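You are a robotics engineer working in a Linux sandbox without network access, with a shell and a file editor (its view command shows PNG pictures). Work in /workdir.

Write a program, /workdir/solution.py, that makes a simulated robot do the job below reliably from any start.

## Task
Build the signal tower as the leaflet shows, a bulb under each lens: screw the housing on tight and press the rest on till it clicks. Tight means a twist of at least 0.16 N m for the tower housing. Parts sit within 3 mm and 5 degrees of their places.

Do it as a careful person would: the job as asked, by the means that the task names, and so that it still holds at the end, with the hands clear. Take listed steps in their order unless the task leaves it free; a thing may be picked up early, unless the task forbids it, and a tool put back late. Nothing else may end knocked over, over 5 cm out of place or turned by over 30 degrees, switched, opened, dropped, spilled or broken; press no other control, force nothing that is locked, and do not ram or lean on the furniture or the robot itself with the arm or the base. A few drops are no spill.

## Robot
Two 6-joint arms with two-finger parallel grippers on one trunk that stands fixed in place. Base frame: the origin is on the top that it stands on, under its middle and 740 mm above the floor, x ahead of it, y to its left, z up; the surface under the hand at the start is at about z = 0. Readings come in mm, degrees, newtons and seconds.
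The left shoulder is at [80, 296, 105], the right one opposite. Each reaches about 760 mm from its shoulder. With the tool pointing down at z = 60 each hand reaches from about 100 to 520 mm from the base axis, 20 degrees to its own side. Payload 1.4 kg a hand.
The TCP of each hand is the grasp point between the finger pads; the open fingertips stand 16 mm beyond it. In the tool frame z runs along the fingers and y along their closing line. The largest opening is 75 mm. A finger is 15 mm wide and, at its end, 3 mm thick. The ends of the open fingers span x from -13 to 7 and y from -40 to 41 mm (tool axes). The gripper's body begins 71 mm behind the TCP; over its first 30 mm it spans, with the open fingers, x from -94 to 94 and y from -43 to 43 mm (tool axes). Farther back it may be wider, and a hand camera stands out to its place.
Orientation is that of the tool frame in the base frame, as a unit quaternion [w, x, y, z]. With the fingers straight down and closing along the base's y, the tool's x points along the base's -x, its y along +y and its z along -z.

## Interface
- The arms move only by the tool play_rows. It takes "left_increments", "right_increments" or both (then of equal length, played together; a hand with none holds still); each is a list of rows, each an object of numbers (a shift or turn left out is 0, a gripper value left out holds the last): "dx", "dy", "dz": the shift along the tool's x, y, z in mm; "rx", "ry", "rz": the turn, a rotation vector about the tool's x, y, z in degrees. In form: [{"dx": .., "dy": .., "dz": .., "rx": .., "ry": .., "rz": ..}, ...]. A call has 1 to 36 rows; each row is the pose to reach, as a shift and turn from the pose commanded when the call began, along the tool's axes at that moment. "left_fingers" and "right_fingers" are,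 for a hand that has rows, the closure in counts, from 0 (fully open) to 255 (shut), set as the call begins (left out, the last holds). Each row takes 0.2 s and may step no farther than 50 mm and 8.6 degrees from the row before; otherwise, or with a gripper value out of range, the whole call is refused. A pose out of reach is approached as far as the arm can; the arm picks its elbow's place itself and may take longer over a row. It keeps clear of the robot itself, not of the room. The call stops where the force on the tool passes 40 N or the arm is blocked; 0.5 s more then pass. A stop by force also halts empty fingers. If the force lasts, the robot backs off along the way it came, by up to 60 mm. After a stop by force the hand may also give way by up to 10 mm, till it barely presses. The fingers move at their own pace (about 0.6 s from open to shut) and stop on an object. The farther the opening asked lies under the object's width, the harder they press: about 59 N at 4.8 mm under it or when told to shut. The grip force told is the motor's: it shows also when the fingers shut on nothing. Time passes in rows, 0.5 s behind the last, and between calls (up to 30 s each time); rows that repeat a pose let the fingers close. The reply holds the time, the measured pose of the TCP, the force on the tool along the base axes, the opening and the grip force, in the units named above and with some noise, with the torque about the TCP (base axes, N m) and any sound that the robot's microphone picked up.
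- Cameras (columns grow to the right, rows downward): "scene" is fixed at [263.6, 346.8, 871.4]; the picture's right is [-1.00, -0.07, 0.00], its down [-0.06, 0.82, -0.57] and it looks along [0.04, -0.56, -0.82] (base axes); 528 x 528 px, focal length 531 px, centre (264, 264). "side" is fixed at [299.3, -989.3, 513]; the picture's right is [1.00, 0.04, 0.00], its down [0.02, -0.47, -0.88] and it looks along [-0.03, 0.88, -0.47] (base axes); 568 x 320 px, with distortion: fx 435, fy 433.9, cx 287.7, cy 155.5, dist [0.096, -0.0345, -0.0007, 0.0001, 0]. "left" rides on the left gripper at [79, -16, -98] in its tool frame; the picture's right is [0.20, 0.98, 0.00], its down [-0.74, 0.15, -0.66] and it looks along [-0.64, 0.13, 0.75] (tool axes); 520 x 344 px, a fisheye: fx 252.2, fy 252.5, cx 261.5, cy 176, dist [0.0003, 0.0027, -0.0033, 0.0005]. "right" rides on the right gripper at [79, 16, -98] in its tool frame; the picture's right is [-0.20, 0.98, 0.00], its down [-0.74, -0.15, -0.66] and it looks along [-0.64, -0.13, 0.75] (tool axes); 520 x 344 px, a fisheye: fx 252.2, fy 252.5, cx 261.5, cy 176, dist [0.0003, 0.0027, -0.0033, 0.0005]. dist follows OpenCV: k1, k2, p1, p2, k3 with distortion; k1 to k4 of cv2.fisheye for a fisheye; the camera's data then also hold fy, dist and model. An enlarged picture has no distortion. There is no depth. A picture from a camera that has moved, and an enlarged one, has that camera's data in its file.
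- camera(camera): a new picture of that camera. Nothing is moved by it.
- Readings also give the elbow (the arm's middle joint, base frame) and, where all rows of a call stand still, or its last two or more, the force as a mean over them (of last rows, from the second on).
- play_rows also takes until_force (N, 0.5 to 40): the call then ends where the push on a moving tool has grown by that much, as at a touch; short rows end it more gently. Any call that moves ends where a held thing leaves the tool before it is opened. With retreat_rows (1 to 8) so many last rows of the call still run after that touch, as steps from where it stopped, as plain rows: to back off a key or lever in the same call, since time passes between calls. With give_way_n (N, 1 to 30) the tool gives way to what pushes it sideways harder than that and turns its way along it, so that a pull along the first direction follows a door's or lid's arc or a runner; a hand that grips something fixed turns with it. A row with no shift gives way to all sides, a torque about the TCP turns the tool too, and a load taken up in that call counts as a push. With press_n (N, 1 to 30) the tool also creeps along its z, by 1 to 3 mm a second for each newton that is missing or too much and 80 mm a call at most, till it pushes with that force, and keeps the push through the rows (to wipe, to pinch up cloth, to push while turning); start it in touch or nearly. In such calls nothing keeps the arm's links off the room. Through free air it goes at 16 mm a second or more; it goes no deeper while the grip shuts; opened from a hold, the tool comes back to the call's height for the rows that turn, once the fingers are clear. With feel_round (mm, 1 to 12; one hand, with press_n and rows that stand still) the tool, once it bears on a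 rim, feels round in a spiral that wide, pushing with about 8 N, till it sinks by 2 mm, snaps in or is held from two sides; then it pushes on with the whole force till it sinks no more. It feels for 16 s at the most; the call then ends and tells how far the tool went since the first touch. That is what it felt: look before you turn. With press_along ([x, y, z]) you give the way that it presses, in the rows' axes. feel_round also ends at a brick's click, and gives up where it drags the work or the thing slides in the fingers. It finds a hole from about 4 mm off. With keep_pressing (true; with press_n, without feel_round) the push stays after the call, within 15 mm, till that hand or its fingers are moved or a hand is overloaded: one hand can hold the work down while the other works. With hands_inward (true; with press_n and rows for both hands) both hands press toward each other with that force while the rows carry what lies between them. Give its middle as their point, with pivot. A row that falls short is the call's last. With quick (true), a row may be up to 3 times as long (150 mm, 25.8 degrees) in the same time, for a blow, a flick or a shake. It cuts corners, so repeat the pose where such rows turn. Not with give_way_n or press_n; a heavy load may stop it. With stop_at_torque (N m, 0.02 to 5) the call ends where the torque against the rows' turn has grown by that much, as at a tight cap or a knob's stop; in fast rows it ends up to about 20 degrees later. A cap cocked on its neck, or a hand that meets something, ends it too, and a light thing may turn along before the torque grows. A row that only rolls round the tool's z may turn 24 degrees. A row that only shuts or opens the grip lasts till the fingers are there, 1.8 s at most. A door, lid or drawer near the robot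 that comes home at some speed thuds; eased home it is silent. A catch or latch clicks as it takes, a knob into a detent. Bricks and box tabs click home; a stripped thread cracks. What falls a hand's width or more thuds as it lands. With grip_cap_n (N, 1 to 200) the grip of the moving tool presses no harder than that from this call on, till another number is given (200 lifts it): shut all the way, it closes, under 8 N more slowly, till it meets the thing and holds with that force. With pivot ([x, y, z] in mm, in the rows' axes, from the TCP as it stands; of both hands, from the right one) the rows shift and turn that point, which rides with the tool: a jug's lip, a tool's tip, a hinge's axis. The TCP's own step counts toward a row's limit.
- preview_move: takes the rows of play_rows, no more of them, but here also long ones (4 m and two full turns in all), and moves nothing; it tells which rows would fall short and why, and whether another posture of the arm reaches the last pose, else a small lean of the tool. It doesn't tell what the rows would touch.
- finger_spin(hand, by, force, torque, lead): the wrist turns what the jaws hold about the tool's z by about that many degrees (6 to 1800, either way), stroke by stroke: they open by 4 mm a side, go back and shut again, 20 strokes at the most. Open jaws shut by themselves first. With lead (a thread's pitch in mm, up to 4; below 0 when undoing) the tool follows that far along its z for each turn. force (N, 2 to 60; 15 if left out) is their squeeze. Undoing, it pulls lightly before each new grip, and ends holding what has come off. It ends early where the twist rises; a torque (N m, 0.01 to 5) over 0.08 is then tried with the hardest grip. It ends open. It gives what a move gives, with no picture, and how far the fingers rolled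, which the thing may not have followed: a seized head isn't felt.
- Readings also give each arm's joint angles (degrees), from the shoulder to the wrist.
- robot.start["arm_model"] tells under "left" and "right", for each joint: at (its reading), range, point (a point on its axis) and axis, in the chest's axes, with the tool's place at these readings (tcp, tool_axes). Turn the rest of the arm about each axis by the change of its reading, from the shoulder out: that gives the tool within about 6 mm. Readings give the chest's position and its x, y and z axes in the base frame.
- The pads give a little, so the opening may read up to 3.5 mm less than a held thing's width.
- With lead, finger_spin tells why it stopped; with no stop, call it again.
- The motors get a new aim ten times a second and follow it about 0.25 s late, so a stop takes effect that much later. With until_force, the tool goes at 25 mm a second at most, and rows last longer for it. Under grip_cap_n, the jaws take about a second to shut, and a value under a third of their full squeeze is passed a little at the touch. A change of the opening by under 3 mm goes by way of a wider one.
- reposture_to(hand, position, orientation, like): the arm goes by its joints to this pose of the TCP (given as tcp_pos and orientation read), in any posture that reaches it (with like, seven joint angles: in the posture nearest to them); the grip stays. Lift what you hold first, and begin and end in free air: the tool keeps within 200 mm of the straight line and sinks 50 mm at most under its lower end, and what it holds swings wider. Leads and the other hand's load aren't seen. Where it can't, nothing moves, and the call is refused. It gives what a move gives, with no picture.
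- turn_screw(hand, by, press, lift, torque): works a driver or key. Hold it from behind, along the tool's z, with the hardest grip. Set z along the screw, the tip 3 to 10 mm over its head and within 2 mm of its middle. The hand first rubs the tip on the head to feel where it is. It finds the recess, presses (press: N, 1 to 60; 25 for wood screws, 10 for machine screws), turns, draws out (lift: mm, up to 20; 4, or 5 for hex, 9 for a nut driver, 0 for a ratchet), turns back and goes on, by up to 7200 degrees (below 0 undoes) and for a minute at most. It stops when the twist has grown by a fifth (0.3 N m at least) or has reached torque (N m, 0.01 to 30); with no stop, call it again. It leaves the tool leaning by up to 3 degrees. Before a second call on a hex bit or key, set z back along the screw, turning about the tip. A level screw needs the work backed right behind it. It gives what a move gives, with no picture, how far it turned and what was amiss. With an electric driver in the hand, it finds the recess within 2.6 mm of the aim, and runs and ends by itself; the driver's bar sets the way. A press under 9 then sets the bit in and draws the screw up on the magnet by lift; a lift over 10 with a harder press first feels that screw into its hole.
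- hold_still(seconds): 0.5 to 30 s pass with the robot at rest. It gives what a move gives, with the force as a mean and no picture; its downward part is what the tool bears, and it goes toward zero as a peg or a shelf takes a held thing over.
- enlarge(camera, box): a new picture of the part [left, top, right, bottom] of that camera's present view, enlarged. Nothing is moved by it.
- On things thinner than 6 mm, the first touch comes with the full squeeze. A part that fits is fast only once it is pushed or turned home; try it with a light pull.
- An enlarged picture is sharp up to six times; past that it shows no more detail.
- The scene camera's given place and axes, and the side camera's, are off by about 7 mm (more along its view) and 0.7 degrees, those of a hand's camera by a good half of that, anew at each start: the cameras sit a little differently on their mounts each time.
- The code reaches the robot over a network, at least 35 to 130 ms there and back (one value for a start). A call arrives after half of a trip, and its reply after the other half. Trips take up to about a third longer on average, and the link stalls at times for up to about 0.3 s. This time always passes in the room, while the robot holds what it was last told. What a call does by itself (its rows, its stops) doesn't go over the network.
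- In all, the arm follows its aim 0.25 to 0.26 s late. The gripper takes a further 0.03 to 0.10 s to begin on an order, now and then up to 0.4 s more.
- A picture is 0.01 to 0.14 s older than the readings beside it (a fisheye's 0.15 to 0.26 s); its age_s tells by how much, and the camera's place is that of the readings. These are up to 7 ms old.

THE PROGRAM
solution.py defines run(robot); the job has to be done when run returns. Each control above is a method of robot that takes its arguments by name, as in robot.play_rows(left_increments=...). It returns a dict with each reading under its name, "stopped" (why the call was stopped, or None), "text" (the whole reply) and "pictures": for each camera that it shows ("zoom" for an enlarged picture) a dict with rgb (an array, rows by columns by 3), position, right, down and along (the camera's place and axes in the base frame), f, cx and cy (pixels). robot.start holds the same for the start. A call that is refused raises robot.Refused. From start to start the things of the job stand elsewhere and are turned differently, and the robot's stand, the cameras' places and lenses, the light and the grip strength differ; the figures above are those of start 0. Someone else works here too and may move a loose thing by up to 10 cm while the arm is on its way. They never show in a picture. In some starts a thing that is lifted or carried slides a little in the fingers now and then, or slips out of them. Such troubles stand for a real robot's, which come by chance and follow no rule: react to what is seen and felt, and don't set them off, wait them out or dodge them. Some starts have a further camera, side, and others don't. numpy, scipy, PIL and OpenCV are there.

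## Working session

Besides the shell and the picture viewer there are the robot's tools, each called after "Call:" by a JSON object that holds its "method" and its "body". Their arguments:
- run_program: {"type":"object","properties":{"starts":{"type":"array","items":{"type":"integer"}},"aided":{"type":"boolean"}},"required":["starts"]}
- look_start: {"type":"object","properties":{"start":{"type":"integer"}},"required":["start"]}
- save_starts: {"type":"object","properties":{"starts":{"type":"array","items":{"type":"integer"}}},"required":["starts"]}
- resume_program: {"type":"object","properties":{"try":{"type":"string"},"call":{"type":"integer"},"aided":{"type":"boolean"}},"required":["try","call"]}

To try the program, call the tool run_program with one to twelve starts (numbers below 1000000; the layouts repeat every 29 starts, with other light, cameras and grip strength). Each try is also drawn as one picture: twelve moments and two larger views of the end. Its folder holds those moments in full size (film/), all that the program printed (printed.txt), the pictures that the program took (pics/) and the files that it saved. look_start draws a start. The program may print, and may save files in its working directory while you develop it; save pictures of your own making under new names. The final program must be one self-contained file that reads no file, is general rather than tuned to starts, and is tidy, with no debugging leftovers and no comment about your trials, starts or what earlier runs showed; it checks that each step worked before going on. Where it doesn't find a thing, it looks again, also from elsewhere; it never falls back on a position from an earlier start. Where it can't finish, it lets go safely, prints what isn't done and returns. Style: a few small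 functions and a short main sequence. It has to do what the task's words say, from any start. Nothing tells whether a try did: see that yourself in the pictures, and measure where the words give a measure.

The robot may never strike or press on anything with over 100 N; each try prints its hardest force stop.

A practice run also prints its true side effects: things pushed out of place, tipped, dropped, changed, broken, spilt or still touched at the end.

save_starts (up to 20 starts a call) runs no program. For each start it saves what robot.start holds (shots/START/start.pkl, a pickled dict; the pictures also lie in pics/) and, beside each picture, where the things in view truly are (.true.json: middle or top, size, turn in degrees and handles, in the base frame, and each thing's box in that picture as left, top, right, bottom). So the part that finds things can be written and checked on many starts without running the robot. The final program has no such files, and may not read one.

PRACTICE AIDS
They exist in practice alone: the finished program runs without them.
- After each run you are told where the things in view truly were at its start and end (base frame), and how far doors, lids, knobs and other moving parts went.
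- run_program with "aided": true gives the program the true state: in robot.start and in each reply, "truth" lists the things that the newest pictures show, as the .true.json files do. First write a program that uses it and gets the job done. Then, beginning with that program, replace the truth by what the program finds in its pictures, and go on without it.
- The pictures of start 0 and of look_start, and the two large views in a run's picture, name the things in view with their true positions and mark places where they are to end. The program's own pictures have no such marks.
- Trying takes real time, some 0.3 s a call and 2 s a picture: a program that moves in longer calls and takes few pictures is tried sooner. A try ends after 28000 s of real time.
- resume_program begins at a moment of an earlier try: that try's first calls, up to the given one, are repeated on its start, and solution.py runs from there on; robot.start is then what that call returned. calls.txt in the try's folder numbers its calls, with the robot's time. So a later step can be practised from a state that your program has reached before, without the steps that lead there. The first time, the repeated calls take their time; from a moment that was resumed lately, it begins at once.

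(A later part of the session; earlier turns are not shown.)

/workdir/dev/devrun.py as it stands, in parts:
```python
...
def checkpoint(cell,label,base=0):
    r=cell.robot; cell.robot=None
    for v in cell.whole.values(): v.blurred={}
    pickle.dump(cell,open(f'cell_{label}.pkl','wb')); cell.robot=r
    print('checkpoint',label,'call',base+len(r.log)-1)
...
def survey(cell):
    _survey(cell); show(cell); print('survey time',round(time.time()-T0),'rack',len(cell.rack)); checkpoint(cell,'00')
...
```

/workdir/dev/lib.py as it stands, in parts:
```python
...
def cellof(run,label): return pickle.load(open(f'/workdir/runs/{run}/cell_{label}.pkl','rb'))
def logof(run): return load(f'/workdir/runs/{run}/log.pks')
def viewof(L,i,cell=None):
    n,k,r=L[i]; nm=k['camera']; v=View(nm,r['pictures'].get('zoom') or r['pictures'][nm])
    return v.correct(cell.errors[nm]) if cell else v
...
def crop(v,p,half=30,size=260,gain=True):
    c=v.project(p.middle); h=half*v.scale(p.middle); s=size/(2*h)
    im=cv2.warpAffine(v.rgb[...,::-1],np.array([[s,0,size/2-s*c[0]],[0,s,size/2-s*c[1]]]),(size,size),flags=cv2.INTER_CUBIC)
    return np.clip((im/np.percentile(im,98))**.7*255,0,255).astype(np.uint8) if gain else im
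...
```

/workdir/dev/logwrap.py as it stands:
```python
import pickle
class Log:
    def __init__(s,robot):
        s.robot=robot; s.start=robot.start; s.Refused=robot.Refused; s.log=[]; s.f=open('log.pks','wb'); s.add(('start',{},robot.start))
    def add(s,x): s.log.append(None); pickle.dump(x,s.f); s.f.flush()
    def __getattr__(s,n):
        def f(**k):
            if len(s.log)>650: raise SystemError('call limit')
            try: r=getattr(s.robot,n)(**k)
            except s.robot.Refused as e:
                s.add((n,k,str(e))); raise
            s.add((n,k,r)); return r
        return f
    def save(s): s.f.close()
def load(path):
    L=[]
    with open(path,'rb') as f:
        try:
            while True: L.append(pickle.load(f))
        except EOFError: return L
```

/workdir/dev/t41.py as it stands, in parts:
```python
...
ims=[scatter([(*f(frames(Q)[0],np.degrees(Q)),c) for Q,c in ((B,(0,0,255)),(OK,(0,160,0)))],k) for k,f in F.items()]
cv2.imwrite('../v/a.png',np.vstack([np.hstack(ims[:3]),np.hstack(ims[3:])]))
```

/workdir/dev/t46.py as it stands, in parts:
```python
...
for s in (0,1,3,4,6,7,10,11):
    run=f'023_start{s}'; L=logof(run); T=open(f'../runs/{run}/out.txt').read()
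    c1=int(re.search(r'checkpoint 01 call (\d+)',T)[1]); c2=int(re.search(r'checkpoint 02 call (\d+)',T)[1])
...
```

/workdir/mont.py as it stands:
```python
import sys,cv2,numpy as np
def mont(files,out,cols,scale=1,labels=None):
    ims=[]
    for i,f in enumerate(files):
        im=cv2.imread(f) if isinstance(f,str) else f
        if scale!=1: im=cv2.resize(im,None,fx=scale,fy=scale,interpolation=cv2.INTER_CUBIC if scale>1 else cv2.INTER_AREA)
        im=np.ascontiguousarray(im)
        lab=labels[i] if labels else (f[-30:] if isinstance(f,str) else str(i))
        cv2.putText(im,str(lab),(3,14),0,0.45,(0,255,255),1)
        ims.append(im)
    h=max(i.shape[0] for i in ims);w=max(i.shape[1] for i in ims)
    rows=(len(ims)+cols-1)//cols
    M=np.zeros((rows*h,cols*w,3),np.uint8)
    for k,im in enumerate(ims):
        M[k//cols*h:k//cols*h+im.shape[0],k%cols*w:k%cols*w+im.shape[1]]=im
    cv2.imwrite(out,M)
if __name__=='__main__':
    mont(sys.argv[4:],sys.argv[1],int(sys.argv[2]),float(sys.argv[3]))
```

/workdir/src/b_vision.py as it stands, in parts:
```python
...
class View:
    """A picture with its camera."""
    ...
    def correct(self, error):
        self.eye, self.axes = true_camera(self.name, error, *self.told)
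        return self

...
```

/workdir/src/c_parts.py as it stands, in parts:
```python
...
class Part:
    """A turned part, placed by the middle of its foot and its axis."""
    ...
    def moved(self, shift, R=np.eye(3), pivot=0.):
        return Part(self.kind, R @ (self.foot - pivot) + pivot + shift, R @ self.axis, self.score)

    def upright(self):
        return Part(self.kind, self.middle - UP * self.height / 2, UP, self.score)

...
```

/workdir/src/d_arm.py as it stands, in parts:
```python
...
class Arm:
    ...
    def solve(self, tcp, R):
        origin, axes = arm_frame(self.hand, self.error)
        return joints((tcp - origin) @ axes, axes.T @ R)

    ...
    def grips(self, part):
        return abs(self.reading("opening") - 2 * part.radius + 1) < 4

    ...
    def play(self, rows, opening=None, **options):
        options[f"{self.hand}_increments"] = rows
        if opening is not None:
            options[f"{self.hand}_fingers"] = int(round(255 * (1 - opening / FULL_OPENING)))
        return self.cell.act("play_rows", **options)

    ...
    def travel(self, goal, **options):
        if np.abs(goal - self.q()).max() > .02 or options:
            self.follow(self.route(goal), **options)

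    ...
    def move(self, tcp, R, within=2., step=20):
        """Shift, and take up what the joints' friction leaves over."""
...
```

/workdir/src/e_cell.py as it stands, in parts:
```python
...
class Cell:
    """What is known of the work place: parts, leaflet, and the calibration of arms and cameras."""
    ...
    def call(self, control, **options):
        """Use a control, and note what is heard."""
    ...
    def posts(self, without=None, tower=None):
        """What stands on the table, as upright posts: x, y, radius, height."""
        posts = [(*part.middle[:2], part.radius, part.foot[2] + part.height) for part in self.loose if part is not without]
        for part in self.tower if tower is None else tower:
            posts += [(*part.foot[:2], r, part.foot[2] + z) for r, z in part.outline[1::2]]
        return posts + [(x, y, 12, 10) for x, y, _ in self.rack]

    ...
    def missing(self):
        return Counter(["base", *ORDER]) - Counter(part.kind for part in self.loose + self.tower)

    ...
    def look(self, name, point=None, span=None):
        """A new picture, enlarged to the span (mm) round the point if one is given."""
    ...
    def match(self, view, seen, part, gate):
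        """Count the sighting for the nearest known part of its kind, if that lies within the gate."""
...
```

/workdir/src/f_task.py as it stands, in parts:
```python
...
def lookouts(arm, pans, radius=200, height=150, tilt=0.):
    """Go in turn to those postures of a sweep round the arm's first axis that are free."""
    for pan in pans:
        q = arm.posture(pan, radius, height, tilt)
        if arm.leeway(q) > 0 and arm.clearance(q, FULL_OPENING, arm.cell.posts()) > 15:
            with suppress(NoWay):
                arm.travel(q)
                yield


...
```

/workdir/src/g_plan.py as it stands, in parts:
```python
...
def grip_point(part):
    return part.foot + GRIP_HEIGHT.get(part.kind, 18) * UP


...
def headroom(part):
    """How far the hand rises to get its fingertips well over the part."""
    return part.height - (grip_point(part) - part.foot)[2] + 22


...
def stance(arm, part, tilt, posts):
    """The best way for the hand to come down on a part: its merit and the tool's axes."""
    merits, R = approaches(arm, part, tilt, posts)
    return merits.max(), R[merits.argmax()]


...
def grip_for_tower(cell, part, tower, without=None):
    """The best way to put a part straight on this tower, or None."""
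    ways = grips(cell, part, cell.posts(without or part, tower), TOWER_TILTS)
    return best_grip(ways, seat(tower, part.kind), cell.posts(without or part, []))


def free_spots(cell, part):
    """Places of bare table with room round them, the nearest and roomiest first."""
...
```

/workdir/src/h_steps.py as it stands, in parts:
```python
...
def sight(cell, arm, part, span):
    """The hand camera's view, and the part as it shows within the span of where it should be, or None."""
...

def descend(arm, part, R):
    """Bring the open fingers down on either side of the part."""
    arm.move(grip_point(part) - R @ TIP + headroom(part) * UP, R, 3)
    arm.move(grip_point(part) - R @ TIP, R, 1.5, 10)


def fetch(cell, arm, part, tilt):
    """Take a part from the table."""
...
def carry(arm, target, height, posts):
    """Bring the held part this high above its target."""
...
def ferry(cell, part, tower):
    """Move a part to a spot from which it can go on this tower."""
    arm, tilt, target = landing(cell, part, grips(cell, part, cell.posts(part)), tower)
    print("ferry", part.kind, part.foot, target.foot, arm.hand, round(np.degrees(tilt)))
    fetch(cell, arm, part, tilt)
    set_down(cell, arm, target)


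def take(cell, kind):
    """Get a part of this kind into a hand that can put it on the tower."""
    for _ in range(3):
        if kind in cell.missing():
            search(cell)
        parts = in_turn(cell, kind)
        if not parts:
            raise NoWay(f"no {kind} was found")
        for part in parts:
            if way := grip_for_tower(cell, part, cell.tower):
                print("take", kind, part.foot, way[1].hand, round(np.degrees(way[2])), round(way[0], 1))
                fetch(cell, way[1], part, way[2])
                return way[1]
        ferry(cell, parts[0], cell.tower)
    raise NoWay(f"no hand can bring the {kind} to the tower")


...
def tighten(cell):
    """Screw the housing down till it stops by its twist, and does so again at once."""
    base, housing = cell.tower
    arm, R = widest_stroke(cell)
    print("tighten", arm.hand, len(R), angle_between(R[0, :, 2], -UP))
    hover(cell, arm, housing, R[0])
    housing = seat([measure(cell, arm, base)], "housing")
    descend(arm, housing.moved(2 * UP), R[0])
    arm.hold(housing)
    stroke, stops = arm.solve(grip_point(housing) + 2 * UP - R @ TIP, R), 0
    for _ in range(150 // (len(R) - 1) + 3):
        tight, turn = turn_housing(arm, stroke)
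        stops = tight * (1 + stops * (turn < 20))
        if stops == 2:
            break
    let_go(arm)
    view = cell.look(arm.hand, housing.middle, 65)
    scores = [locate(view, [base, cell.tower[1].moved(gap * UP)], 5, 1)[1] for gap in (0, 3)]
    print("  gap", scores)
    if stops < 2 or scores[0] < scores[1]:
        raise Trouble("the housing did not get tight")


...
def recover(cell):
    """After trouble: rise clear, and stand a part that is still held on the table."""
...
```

```bash
cd /workdir; cat > dev/ed.py <<'E'
def sub(f,a,b):
    f='/workdir/src/'+f; s=open(f).read(); assert s.count(a)==1,(f,a,s.count(a)); open(f,'w').write(s.replace(a,b))
E
cd dev; python3 - <<'E'
from ed import sub
sub('h_steps.py','for gap in (0, 3)]','for gap in (0, 4)]')
sub('h_steps.py','scores[0] < scores[1]:','scores[1] > scores[0] + .025:')
sub('h_steps.py','''    descend(arm, part, R)
    part = (sight(cell, arm, part, 7)[1] or part).upright()
    arm.move(grip_point(part) - R @ TIP, R)
''','''    descend(arm, part.moved(8 * UP), R)
    part = (sight(cell, arm, part, 7)[1] or part).upright()
    arm.move(grip_point(part) - R @ TIP, R, 1.5, 10)
''')
sub('h_steps.py','''    arm.move(grip_point(part) - R @ TIP + headroom(part) * UP, R, 3)
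    arm.move(grip_point(part) - R @ TIP, R, 1.5, 10)
''','''    arm.move(grip_point(part) - R @ TIP + (headroom(part) - 6) * UP, R, 3)
    arm.move(grip_point(part) - R @ TIP, R, 2, 10)
''')
sub('h_steps.py','''    for _ in range(3):
        if kind in cell.missing():''','''    for least_merit in (-16, -25, -np.inf):
        if kind in cell.missing():''')
sub('h_steps.py','''            if way := grip_for_tower(cell, part, cell.tower):
''','''            way = grip_for_tower(cell, part, cell.tower)
            if way and way[0] > least_merit:
''')
sub('h_steps.py','''        ferry(cell, parts[0], cell.tower)
    raise''','''        with suppress(NoWay):
            ferry(cell, parts[0], cell.tower)
    raise''')
E
cd ..; cat > solution.py <<'E'
import sys; sys.path.insert(0,'/workdir/dev')
import devrun
from devrun import *
def drop_test(robot):
    cell=Cell(robot); survey(cell); rs=np.random.RandomState(int(abs(cell.tower[0].foot[0])+abs(cell.loose[0].foot[0])))
    for part in list(cell.loose):
        try:
            if not any(p is part for p in cell.loose): continue
            ways=grips(cell,part,cell.posts(part),TOWER_TILTS)
            if not ways: continue
            _,arm,tilt=max(ways,key=lambda w:w[0])
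            spots=[s for s in free_spots(cell,part) if stance(arm,Part(part.kind,s),tilt,cell.posts(part))[0]>-5][:8]
            if not spots: continue
            fetch(cell,arm,part,tilt); spot=spots[rs.randint(len(spots))]; h=rs.uniform(50,150)
            carry(arm,Part(part.kind,spot),h,cell.posts()); arm.held=None
            before=cell.call('camera',camera=arm.hand)['truth']
            v=rs.uniform(-12,12,2); a=rs.uniform(-3,3)
            arm.play([dict(dx=v[0]*k,dy=v[1]*k,ry=a*k) for k in (1,2,3,4)],opening=75)
            cell.act('hold_still',seconds=3)
            x,y,_=spot-SHOULDER[arm.hand]; T=[]
            for _ in lookouts(arm,np.arctan2(y,x)+np.radians([0,30])):
                T+=cell.call('camera',camera=arm.hand)['truth']
            arm.travel(arm.rest); T+=cell.call('enlarge',camera='scene',box=[0,0,528,528])['truth']; cell.look('scene',spot,170)
            nm={'housing':'tower housing','bulb':'led bulb','cap':'tower cap','buzzer':'buzzer'}.get(part.kind,'lens')
            T=[t for t in T if t['name']==nm and all(np.hypot(*(t['centre']-p.foot)[:2])>10 for p in cell.loose)]
            if not T: print('lost',part.kind); continue
            t=min(T,key=lambda t:np.hypot(*(t['centre']-spot)[:2]))
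            print('DROP',part.kind,round(h),spot,t,len(robot.log)-1)
            p=Part(part.kind,[*t['centre'][:2],0],UP,1.); cell.loose.append(p)
            for tilt in (.1,.6):
                m,R=stance(arm,p,tilt,cell.posts(p))
                if m>-20:
                    arm.travel(arm.solve(p.foot+(85 if p.kind!='bulb' else 65)*UP,R)); cell.look(arm.hand,p.middle,60)
            checkpoint(cell,f'd{len(robot.log)-1}')
        except Trouble as e:
            print('trouble',e); recover(cell)
devrun._run=drop_test
E
```

```text
(no output)
```

Call:
{"method": "run_program", "body": {"starts": [2,12,14,17], "aided": true}}

```text
start 2: the program ran to its end; ended at 643 s after 288 calls; force stops 0; side effects: none; picture: runs/025_start2/film.png
truly, at the start (base frame, mm): tower housing middle [389.0, -217.0, 21.0], turned 51.0 degrees; led bulb middle [294.0, 9.0, 13.0], turned 64.0 degrees; lens middle [301.0, -148.0, 21.0], turned -161.0 degrees; led bulb middle [407.0, 133.0, 13.0], turned -80.0 degrees; lens middle [174.0, 452.0, 21.0], turned 77.0 degrees; led bulb middle [350.0, 374.0, 13.0], turned 67.0 degrees; lens middle [179.0, -169.0, 21.0], turned 53.0 degrees; led bulb middle [79.0, 150.0, 13.0], turned -73.0 degrees; lens middle [196.0, 132.0, 21.0], turned 90.0 degrees; buzzer middle [351.0, 224.0, 16.0], turned 129.0 degrees; tower cap middle [260.0, 445.0, 10.0], turned 12.0 degrees; leaflet middle [588.0, 49.0, 133.0], turned -94.0 degrees
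truly, at the end (base frame, mm): tower housing middle [419.0, -182.0, 21.0], turned 60.0 degrees; led bulb middle [357.0, -59.0, 13.0], turned 65.0 degrees; lens middle [269.0, -206.0, 21.0], turned 179.0 degrees; led bulb middle [446.0, 95.0, 13.0], turned -61.0 degrees; lens middle [54.0, 452.0, 21.0], turned 127.0 degrees; led bulb middle [321.0, 370.0, 9.0], turned 157.0 degrees; lens middle [121.0, -119.0, 21.0], turned 43.0 degrees; led bulb middle [47.0, 165.0, 9.0], turned -41.0 degrees; lens middle [118.0, 28.0, 21.0], turned 90.0 degrees; buzzer middle [387.0, 302.0, 16.0], turned 139.0 degrees; tower cap middle [266.0, 477.0, 10.0], turned 2.0 degrees
 [917s cpu 174]

start 12: the program ran to its end; ended at 677 s after 288 calls; force stops 0; side effects: none; picture: runs/025_start12/film.png
truly, at the start (base frame, mm): tower housing middle [136.0, -41.0, 21.0], turned 65.0 degrees; led bulb middle [245.0, -313.0, 13.0], turned -52.0 degrees; lens middle [223.0, -432.0, 21.0], turned 83.0 degrees; led bulb middle [415.0, 112.0, 13.0], turned -67.0 degrees; lens middle [379.0, -148.0, 21.0], turned -75.0 degrees; led bulb middle [383.0, 40.0, 13.0], turned 122.0 degrees; lens middle [363.0, -575.0, 21.0], turned 96.0 degrees; led bulb middle [250.0, -276.0, 13.0], turned 12.0 degrees; lens middle [337.0, 226.0, 21.0], turned -132.0 degrees; buzzer middle [328.0, -320.0, 16.0], turned -91.0 degrees; tower cap middle [159.0, 120.0, 10.0], turned 58.0 degrees; leaflet middle [584.0, -124.0, 133.0], turned -82.0 degrees
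truly, at the end (base frame, mm): tower housing middle [119.0, -58.0, 21.0], turned 65.0 degrees; led bulb middle [158.0, -466.0, 9.0], turned -124.0 degrees; lens middle [296.0, -420.0, 21.0], turned 113.0 degrees; led bulb middle [339.0, 124.0, 9.0], turned -99.0 degrees; lens middle [449.0, -69.0, 21.0], turned -133.0 degrees; led bulb middle [353.0, 27.0, 9.0], turned 39.0 degrees; lens middle [415.0, -445.0, 21.0], turned 116.0 degrees; led bulb middle [207.0, -359.0, 13.0], turned -109.0 degrees; lens middle [270.0, 210.0, 21.0], turned -132.0 degrees; buzzer middle [389.0, -347.0, 16.0], turned -97.0 degrees; tower cap middle [179.0, 153.0, 10.0], turned 58.0 degrees; leaflet middle [584.0, -124.0, 133.0], turned -82.0 degrees
 [988s cpu 229]

start 14: the program ran to its end; ended at 569 s after 256 calls; force stops 0; side effects: none; picture: runs/025_start14/film.png
truly, at the start (base frame, mm): tower housing middle [249.0, 247.0, 21.0], turned -4.0 degrees; led bulb middle [610.0, 313.0, 13.0], turned -157.0 degrees; lens middle [207.0, 48.0, 21.0], turned 125.0 degrees; led bulb middle [445.0, 291.0, 13.0], turned 76.0 degrees; lens middle [503.0, 223.0, 21.0], turned -176.0 degrees; led bulb middle [370.0, 498.0, 13.0], turned -165.0 degrees; lens middle [296.0, 162.0, 21.0], turned 82.0 degrees; led bulb middle [608.0, 258.0, 13.0], turned -22.0 degrees; lens middle [694.0, 341.0, 21.0], turned 160.0 degrees; buzzer middle [264.0, 366.0, 16.0], turned 177.0 degrees; tower cap middle [639.0, 413.0, 10.0], turned -175.0 degrees; leaflet middle [590.0, 37.0, 133.0], turned -138.0 degrees
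truly, at the end (base frame, mm): tower housing middle [210.0, 269.0, 21.0], turned 26.0 degrees; led bulb middle [546.0, 325.0, 9.0], turned -83.0 degrees; lens middle [119.0, 61.0, 21.0], turned 134.0 degrees; led bulb middle [299.0, 388.0, 13.0], turned 116.0 degrees; lens middle [477.0, 122.0, 21.0], turned 155.0 degrees; led bulb middle [326.0, 480.0, 13.0], turned -164.0 degrees; lens middle [198.0, 43.0, 21.0], turned 96.0 degrees; led bulb middle [564.0, 217.0, 9.0], turned -105.0 degrees; lens middle [694.0, 341.0, 21.0], turned 160.0 degrees; buzzer middle [207.0, 388.0, 16.0], turned -153.0 degrees; tower cap middle [598.0, 476.0, 10.0], turned -165.0 degrees; leaflet middle [590.0, 37.0, 133.0], turned -138.0 degrees
 [854s cpu 165]

start 17: the program ran to its end; ended at 614 s after 284 calls; force stops 0; side effects: none; picture: runs/025_start17/film.png
truly, at the start (base frame, mm): tower housing middle [199.0, 93.0, 21.0], turned -121.0 degrees; led bulb middle [554.0, 228.0, 13.0], turned -19.0 degrees; lens middle [326.0, 300.0, 21.0], turned -139.0 degrees; led bulb middle [228.0, 193.0, 13.0], turned 163.0 degrees; lens middle [245.0, 419.0, 21.0], turned -158.0 degrees; led bulb middle [601.0, 477.0, 13.0], turned -163.0 degrees; lens middle [186.0, -14.0, 21.0], turned -50.0 degrees; led bulb middle [413.0, 579.0, 13.0], turned -24.0 degrees; lens middle [495.0, 199.0, 21.0], turned -16.0 degrees; buzzer middle [407.0, 95.0, 16.0], turned -158.0 degrees; tower cap middle [618.0, 399.0, 10.0], turned -103.0 degrees; leaflet middle [594.0, 30.0, 133.0], turned -133.0 degrees
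truly, at the end (base frame, mm): tower housing middle [210.0, 92.0, 21.0], turned -121.0 degrees; led bulb middle [511.0, 271.0, 13.0], turned -10.0 degrees; lens middle [331.0, 390.0, 21.0], turned -90.0 degrees; led bulb middle [214.0, 237.0, 13.0], turned 172.0 degrees; lens middle [294.0, 561.0, 21.0], turned -143.0 degrees; led bulb middle [568.0, 453.0, 13.0], turned -164.0 degrees; lens middle [239.0, -87.0, 21.0], turned -49.0 degrees; led bulb middle [314.0, 471.0, 9.0], turned -60.0 degrees; lens middle [361.0, 2.0, 21.0], turned -56.0 degrees; buzzer middle [175.0, 26.0, 16.0], turned -176.0 degrees; tower cap middle [599.0, 363.0, 10.0], turned -103.0 degrees; leaflet middle [594.0, 30.0, 133.0], turned -133.0 degrees
 [889s cpu 163]
```

```bash
cd /workdir; printf "import sys; sys.path.insert(0,'/workdir/dev')\nfrom devrun import *\n" > solution.py; grep -h -E "^(DROP|lost|trouble)" runs/025*/out.txt | sed -E "s/'name': '[a-z ]+', //; s/'size': //; s/'foot_top_z'.*\}//" | cut -c1-170; cd dev; python3 - <<'E'
from lib import *
L=logof('023_start4'); print([t for t in L[174][2]['truth'] if t['name']=='lens'])
E
```

```text
DROP cap 119 [180. 150.   0.] {'centre': [179.0, 153.0, 10.0], [50.0, 50.0, 19.0], 'yaw': 58.0, 'tilt': 0,  35
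DROP red 92 [270. 210.   0.] {'centre': [270.0, 210.0, 21.0], [50.0, 50.0, 41.0], 'yaw': -132.0, 'tilt': 0,  61
DROP green 88 [450. -60.   0.] {'centre': [449.0, -69.0, 21.0], [50.0, 50.0, 41.0], 'yaw': -133.0, 'tilt': 0,  85
DROP housing 85 [120. -60.   0.] {'centre': [119.0, -58.0, 21.0], [50.0, 50.0, 41.0], 'yaw': 65.0, 'tilt': 0,  108
DROP buzzer 63 [ 390. -360.    0.] {'centre': [389.0, -347.0, 16.0], [50.0, 50.0, 31.0], 'yaw': -97.0, 'tilt': 0,  133
DROP blue 135 [ 300. -420.    0.] {'centre': [296.0, -420.0, 21.0], [50.0, 50.0, 41.0], 'yaw': 113.0, 'tilt': 0,  158
DROP orange 89 [ 420. -450.    0.] {'centre': [415.0, -445.0, 21.0], [50.0, 50.0, 41.0], 'yaw': 116.0, 'tilt': 0,  184
DROP bulb 125 [ 210. -360.    0.] {'centre': [207.0, -359.0, 13.0], [17.0, 17.0, 26.0], 'yaw': -109.0, 'tilt': 0,  209
DROP bulb 55 [ 180. -480.    0.] {'centre': [158.0, -466.0, 9.0], [17.0, 17.0, 26.0], 'yaw': -124.0, 'tilt': 90,  232
DROP bulb 86 [360. 120.   0.] {'centre': [339.0, 124.0, 9.0], [17.0, 17.0, 26.0], 'yaw': -99.0, 'tilt': 90,  259
DROP bulb 71 [360.   0.   0.] {'centre': [353.0, 27.0, 9.0], [17.0, 17.0, 26.0], 'yaw': 39.0, 'tilt': 90,  284
DROP cap 99 [600. 480.   0.] {'centre': [598.0, 476.0, 10.0], [50.0, 50.0, 19.0], 'yaw': -165.0, 'tilt': 0,  38
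DROP green 93 [480. 120.   0.] {'centre': [477.0, 122.0, 21.0], [50.0, 50.0, 41.0], 'yaw': 155.0, 'tilt': 0,  61
DROP blue 59 [120.  60.   0.] {'centre': [119.0, 61.0, 21.0], [50.0, 50.0, 41.0], 'yaw': 134.0, 'tilt': 0,  84
DROP orange 144 [210. 120.   0.] {'centre': [210.0, 123.0, 21.0], [50.0, 50.0, 41.0], 'yaw': 91.0, 'tilt': 0,  108
DROP housing 74 [210. 270.   0.] {'centre': [210.0, 269.0, 21.0], [50.0, 50.0, 41.0], 'yaw': 26.0, 'tilt': 0,  133
DROP buzzer 87 [210. 390.   0.] {'centre': [207.0, 388.0, 16.0], [50.0, 50.0, 31.0], 'yaw': -153.0, 'tilt': 0,  158
DROP bulb 140 [570. 330.   0.] {'centre': [546.0, 325.0, 9.0], [17.0, 17.0, 26.0], 'yaw': -83.0, 'tilt': 90,  184
DROP bulb 109 [330. 480.   0.] {'centre': [326.0, 480.0, 13.0], [17.0, 17.0, 26.0], 'yaw': -164.0, 'tilt': 0,  206
DROP bulb 127 [300. 390.   0.] {'centre': [299.0, 388.0, 13.0], [17.0, 17.0, 26.0], 'yaw': 116.0, 'tilt': 0,  230
DROP bulb 147 [600. 210.   0.] {'centre': [564.0, 217.0, 9.0], [17.0, 17.0, 26.0], 'yaw': -105.0, 'tilt': 90,  254
DROP cap 108 [600. 360.   0.] {'centre': [599.0, 363.0, 10.0], [50.0, 50.0, 19.0], 'yaw': -103.0, 'tilt': 0,  37
DROP green 133 [330. 480.   0.] {'centre': [294.0, 561.0, 21.0], [50.0, 50.0, 41.0], 'yaw': -143.0, 'tilt': 180,  60
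DROP blue 86 [330. 390.   0.] {'centre': [331.0, 390.0, 21.0], [50.0, 50.0, 41.0], 'yaw': -90.0, 'tilt': 0,  84
DROP red 70 [360.   0.   0.] {'centre': [361.0, 2.0, 21.0], [50.0, 50.0, 41.0], 'yaw': -56.0, 'tilt': 0,  109
DROP orange 101 [240. -90.   0.] {'centre': [239.0, -87.0, 21.0], [50.0, 50.0, 41.0], 'yaw': -49.0, 'tilt': 0,  134
DROP buzzer 143 [270.   0.   0.] {'centre': [271.0, 1.0, 16.0], [50.0, 50.0, 31.0], 'yaw': -168.0, 'tilt': 0,  158
DROP bulb 96 [330. 480.   0.] {'centre': [314.0, 471.0, 9.0], [17.0, 17.0, 26.0], 'yaw': -60.0, 'tilt': 90,  183
DROP housing 131 [210.  90.   0.] {'centre': [210.0, 92.0, 21.0], [50.0, 50.0, 41.0], 'yaw': -121.0, 'tilt': 0,  208
DROP bulb 121 [570. 450.   0.] {'centre': [568.0, 453.0, 13.0], [17.0, 17.0, 26.0], 'yaw': -164.0, 'tilt': 0,  233
DROP bulb 82 [210. 240.   0.] {'centre': [214.0, 237.0, 13.0], [17.0, 17.0, 26.0], 'yaw': 172.0, 'tilt': 0,  257
DROP bulb 150 [510. 270.   0.] {'centre': [511.0, 271.0, 13.0], [17.0, 17.0, 26.0], 'yaw': -10.0, 'tilt': 0,  280
DROP green 135 [ 60. 450.   0.] {'centre': [54.0, 452.0, 21.0], [50.0, 50.0, 41.0], 'yaw': 127.0, 'tilt': 0,  40
DROP cap 52 [270. 480.   0.] {'centre': [266.0, 477.0, 10.0], [50.0, 50.0, 19.0], 'yaw': 2.0, 'tilt': 0,  63
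DROP orange 122 [ 120. -120.    0.] {'centre': [121.0, -119.0, 21.0], [50.0, 50.0, 41.0], 'yaw': 43.0, 'tilt': 0,  89
DROP housing 87 [ 420. -180.    0.] {'centre': [419.0, -182.0, 21.0], [50.0, 50.0, 41.0], 'yaw': 60.0, 'tilt': 0,  116
DROP buzzer 68 [390. 300.   0.] {'centre': [387.0, 302.0, 16.0], [50.0, 50.0, 31.0], 'yaw': 139.0, 'tilt': 0,  141
DROP blue 53 [ 270. -210.    0.] {'centre': [269.0, -206.0, 21.0], [50.0, 50.0, 41.0], 'yaw': 179.0, 'tilt': 0,  166
DROP red 66 [120.  30.   0.] {'centre': [118.0, 28.0, 21.0], [50.0, 50.0, 41.0], 'yaw': 90.0, 'tilt': 0,  191
DROP bulb 120 [360. -60.   0.] {'centre': [357.0, -59.0, 13.0], [17.0, 17.0, 26.0], 'yaw': 65.0, 'tilt': 0,  215
DROP bulb 122 [330. 390.   0.] {'centre': [321.0, 370.0, 9.0], [17.0, 17.0, 26.0], 'yaw': 157.0, 'tilt': 90,  237
DROP bulb 148 [450.  90.   0.] {'centre': [446.0, 95.0, 13.0], [17.0, 17.0, 26.0], 'yaw': -61.0, 'tilt': 0,  262
DROP bulb 78 [ 30. 150.   0.] {'centre': [47.0, 165.0, 9.0], [17.0, 17.0, 26.0], 'yaw': -41.0, 'tilt': 90,  286
[{'name': 'lens', 'centre': [354.0, -212.0, 63.0], 'size': [50.0, 50.0, 41.0], 'yaw': 124.0, 'tilt': 0, 'foot_top_z': [42.0, 83.0]}, {'name': 'lens', 'centre': [376.0, -154.0, 25.0], 'size': [50.0, 50.0, 41.0], 'yaw': -88.0, 'tilt': 166, 'foot_top_z': [-3.0, 52.0]}, {'name': 'lens', 'centre': [384.0, -381.0, 21.0], 'size': [50.0, 50.0, 41.0], 'yaw': 69.0, 'tilt': 0, 'foot_top_z': [0.0, 41.0]}, {'name': 'lens', 'centre': [267.0, -16.0, 21.0], 'size': [50.0, 50.0, 41.0], 'yaw': -144.0, 'tilt': 0, 'foot_top_z': [0.0, 41.0]}]
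```

```bash
cd /workdir/dev; cat > t47.py <<'E'
from lib import *
import re,ast
D=[]
for s in (2,12,14,17):
    run=f'025_start{s}'; L=logof(run)
    lines=open(f'../runs/{run}/out.txt').read().splitlines()
    for j,l in enumerate(lines):
        if l.startswith('DROP'):
            kind=l.split()[1]; t=ast.literal_eval(l[l.index('{'):l.index('}')+1]); i=int(l.split()[-1])
            m=re.match(r'checkpoint (d\d+)',lines[j+1]) if j+1<len(lines) else None
            if not m: continue
            cell=cellof(run,m[1]); e=int(m[1][1:])
            pics=[(k,L[k][0],L[k][1]['camera'],L[k][2]['pictures'].get('zoom') or L[k][2]['pictures'][L[k][1]['camera']]) for k in range(i-7,e+1) if L[k][0] in('camera','enlarge')]
            if t['tilt']>0: D.append(dict(run=run,kind=kind,t=t,label=m[1],pics=pics))
pickle.dump(D,open('drops.pkl','wb'))
rows=[]
for d in D:
    cell=cellof(d['run'],d['label']); p=Part(d['kind'],np.array(d['t']['centre'])-13*UP); r=[]
    for k,n,c,pic in d['pics'][-6:]:
        v=View(c,pic).correct(cell.errors[c]); r.append(crop(v,p,45 if d['kind']!='bulb' else 28,150))
    rows.append(np.hstack(r+[0*r[0]]*(6-len(r))))
print(len(rows)); rows+=[0*rows[0]]*(len(rows)%2)
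cv2.imwrite('../v/a.png',np.hstack([np.vstack(rows[:len(rows)//2]),np.vstack(rows[len(rows)//2:])]))
L=logof('023_start4'); cell=cellof('023_start4','04')
ims=[L[i][2]['pictures']['right']['rgb'][...,::-1] for i in (172,174)]
cv2.imwrite('../v/b.png',cv2.resize(np.hstack(ims),None,fx=1.5,fy=1.5))
E
python3 t47.py
```

```text
9
```

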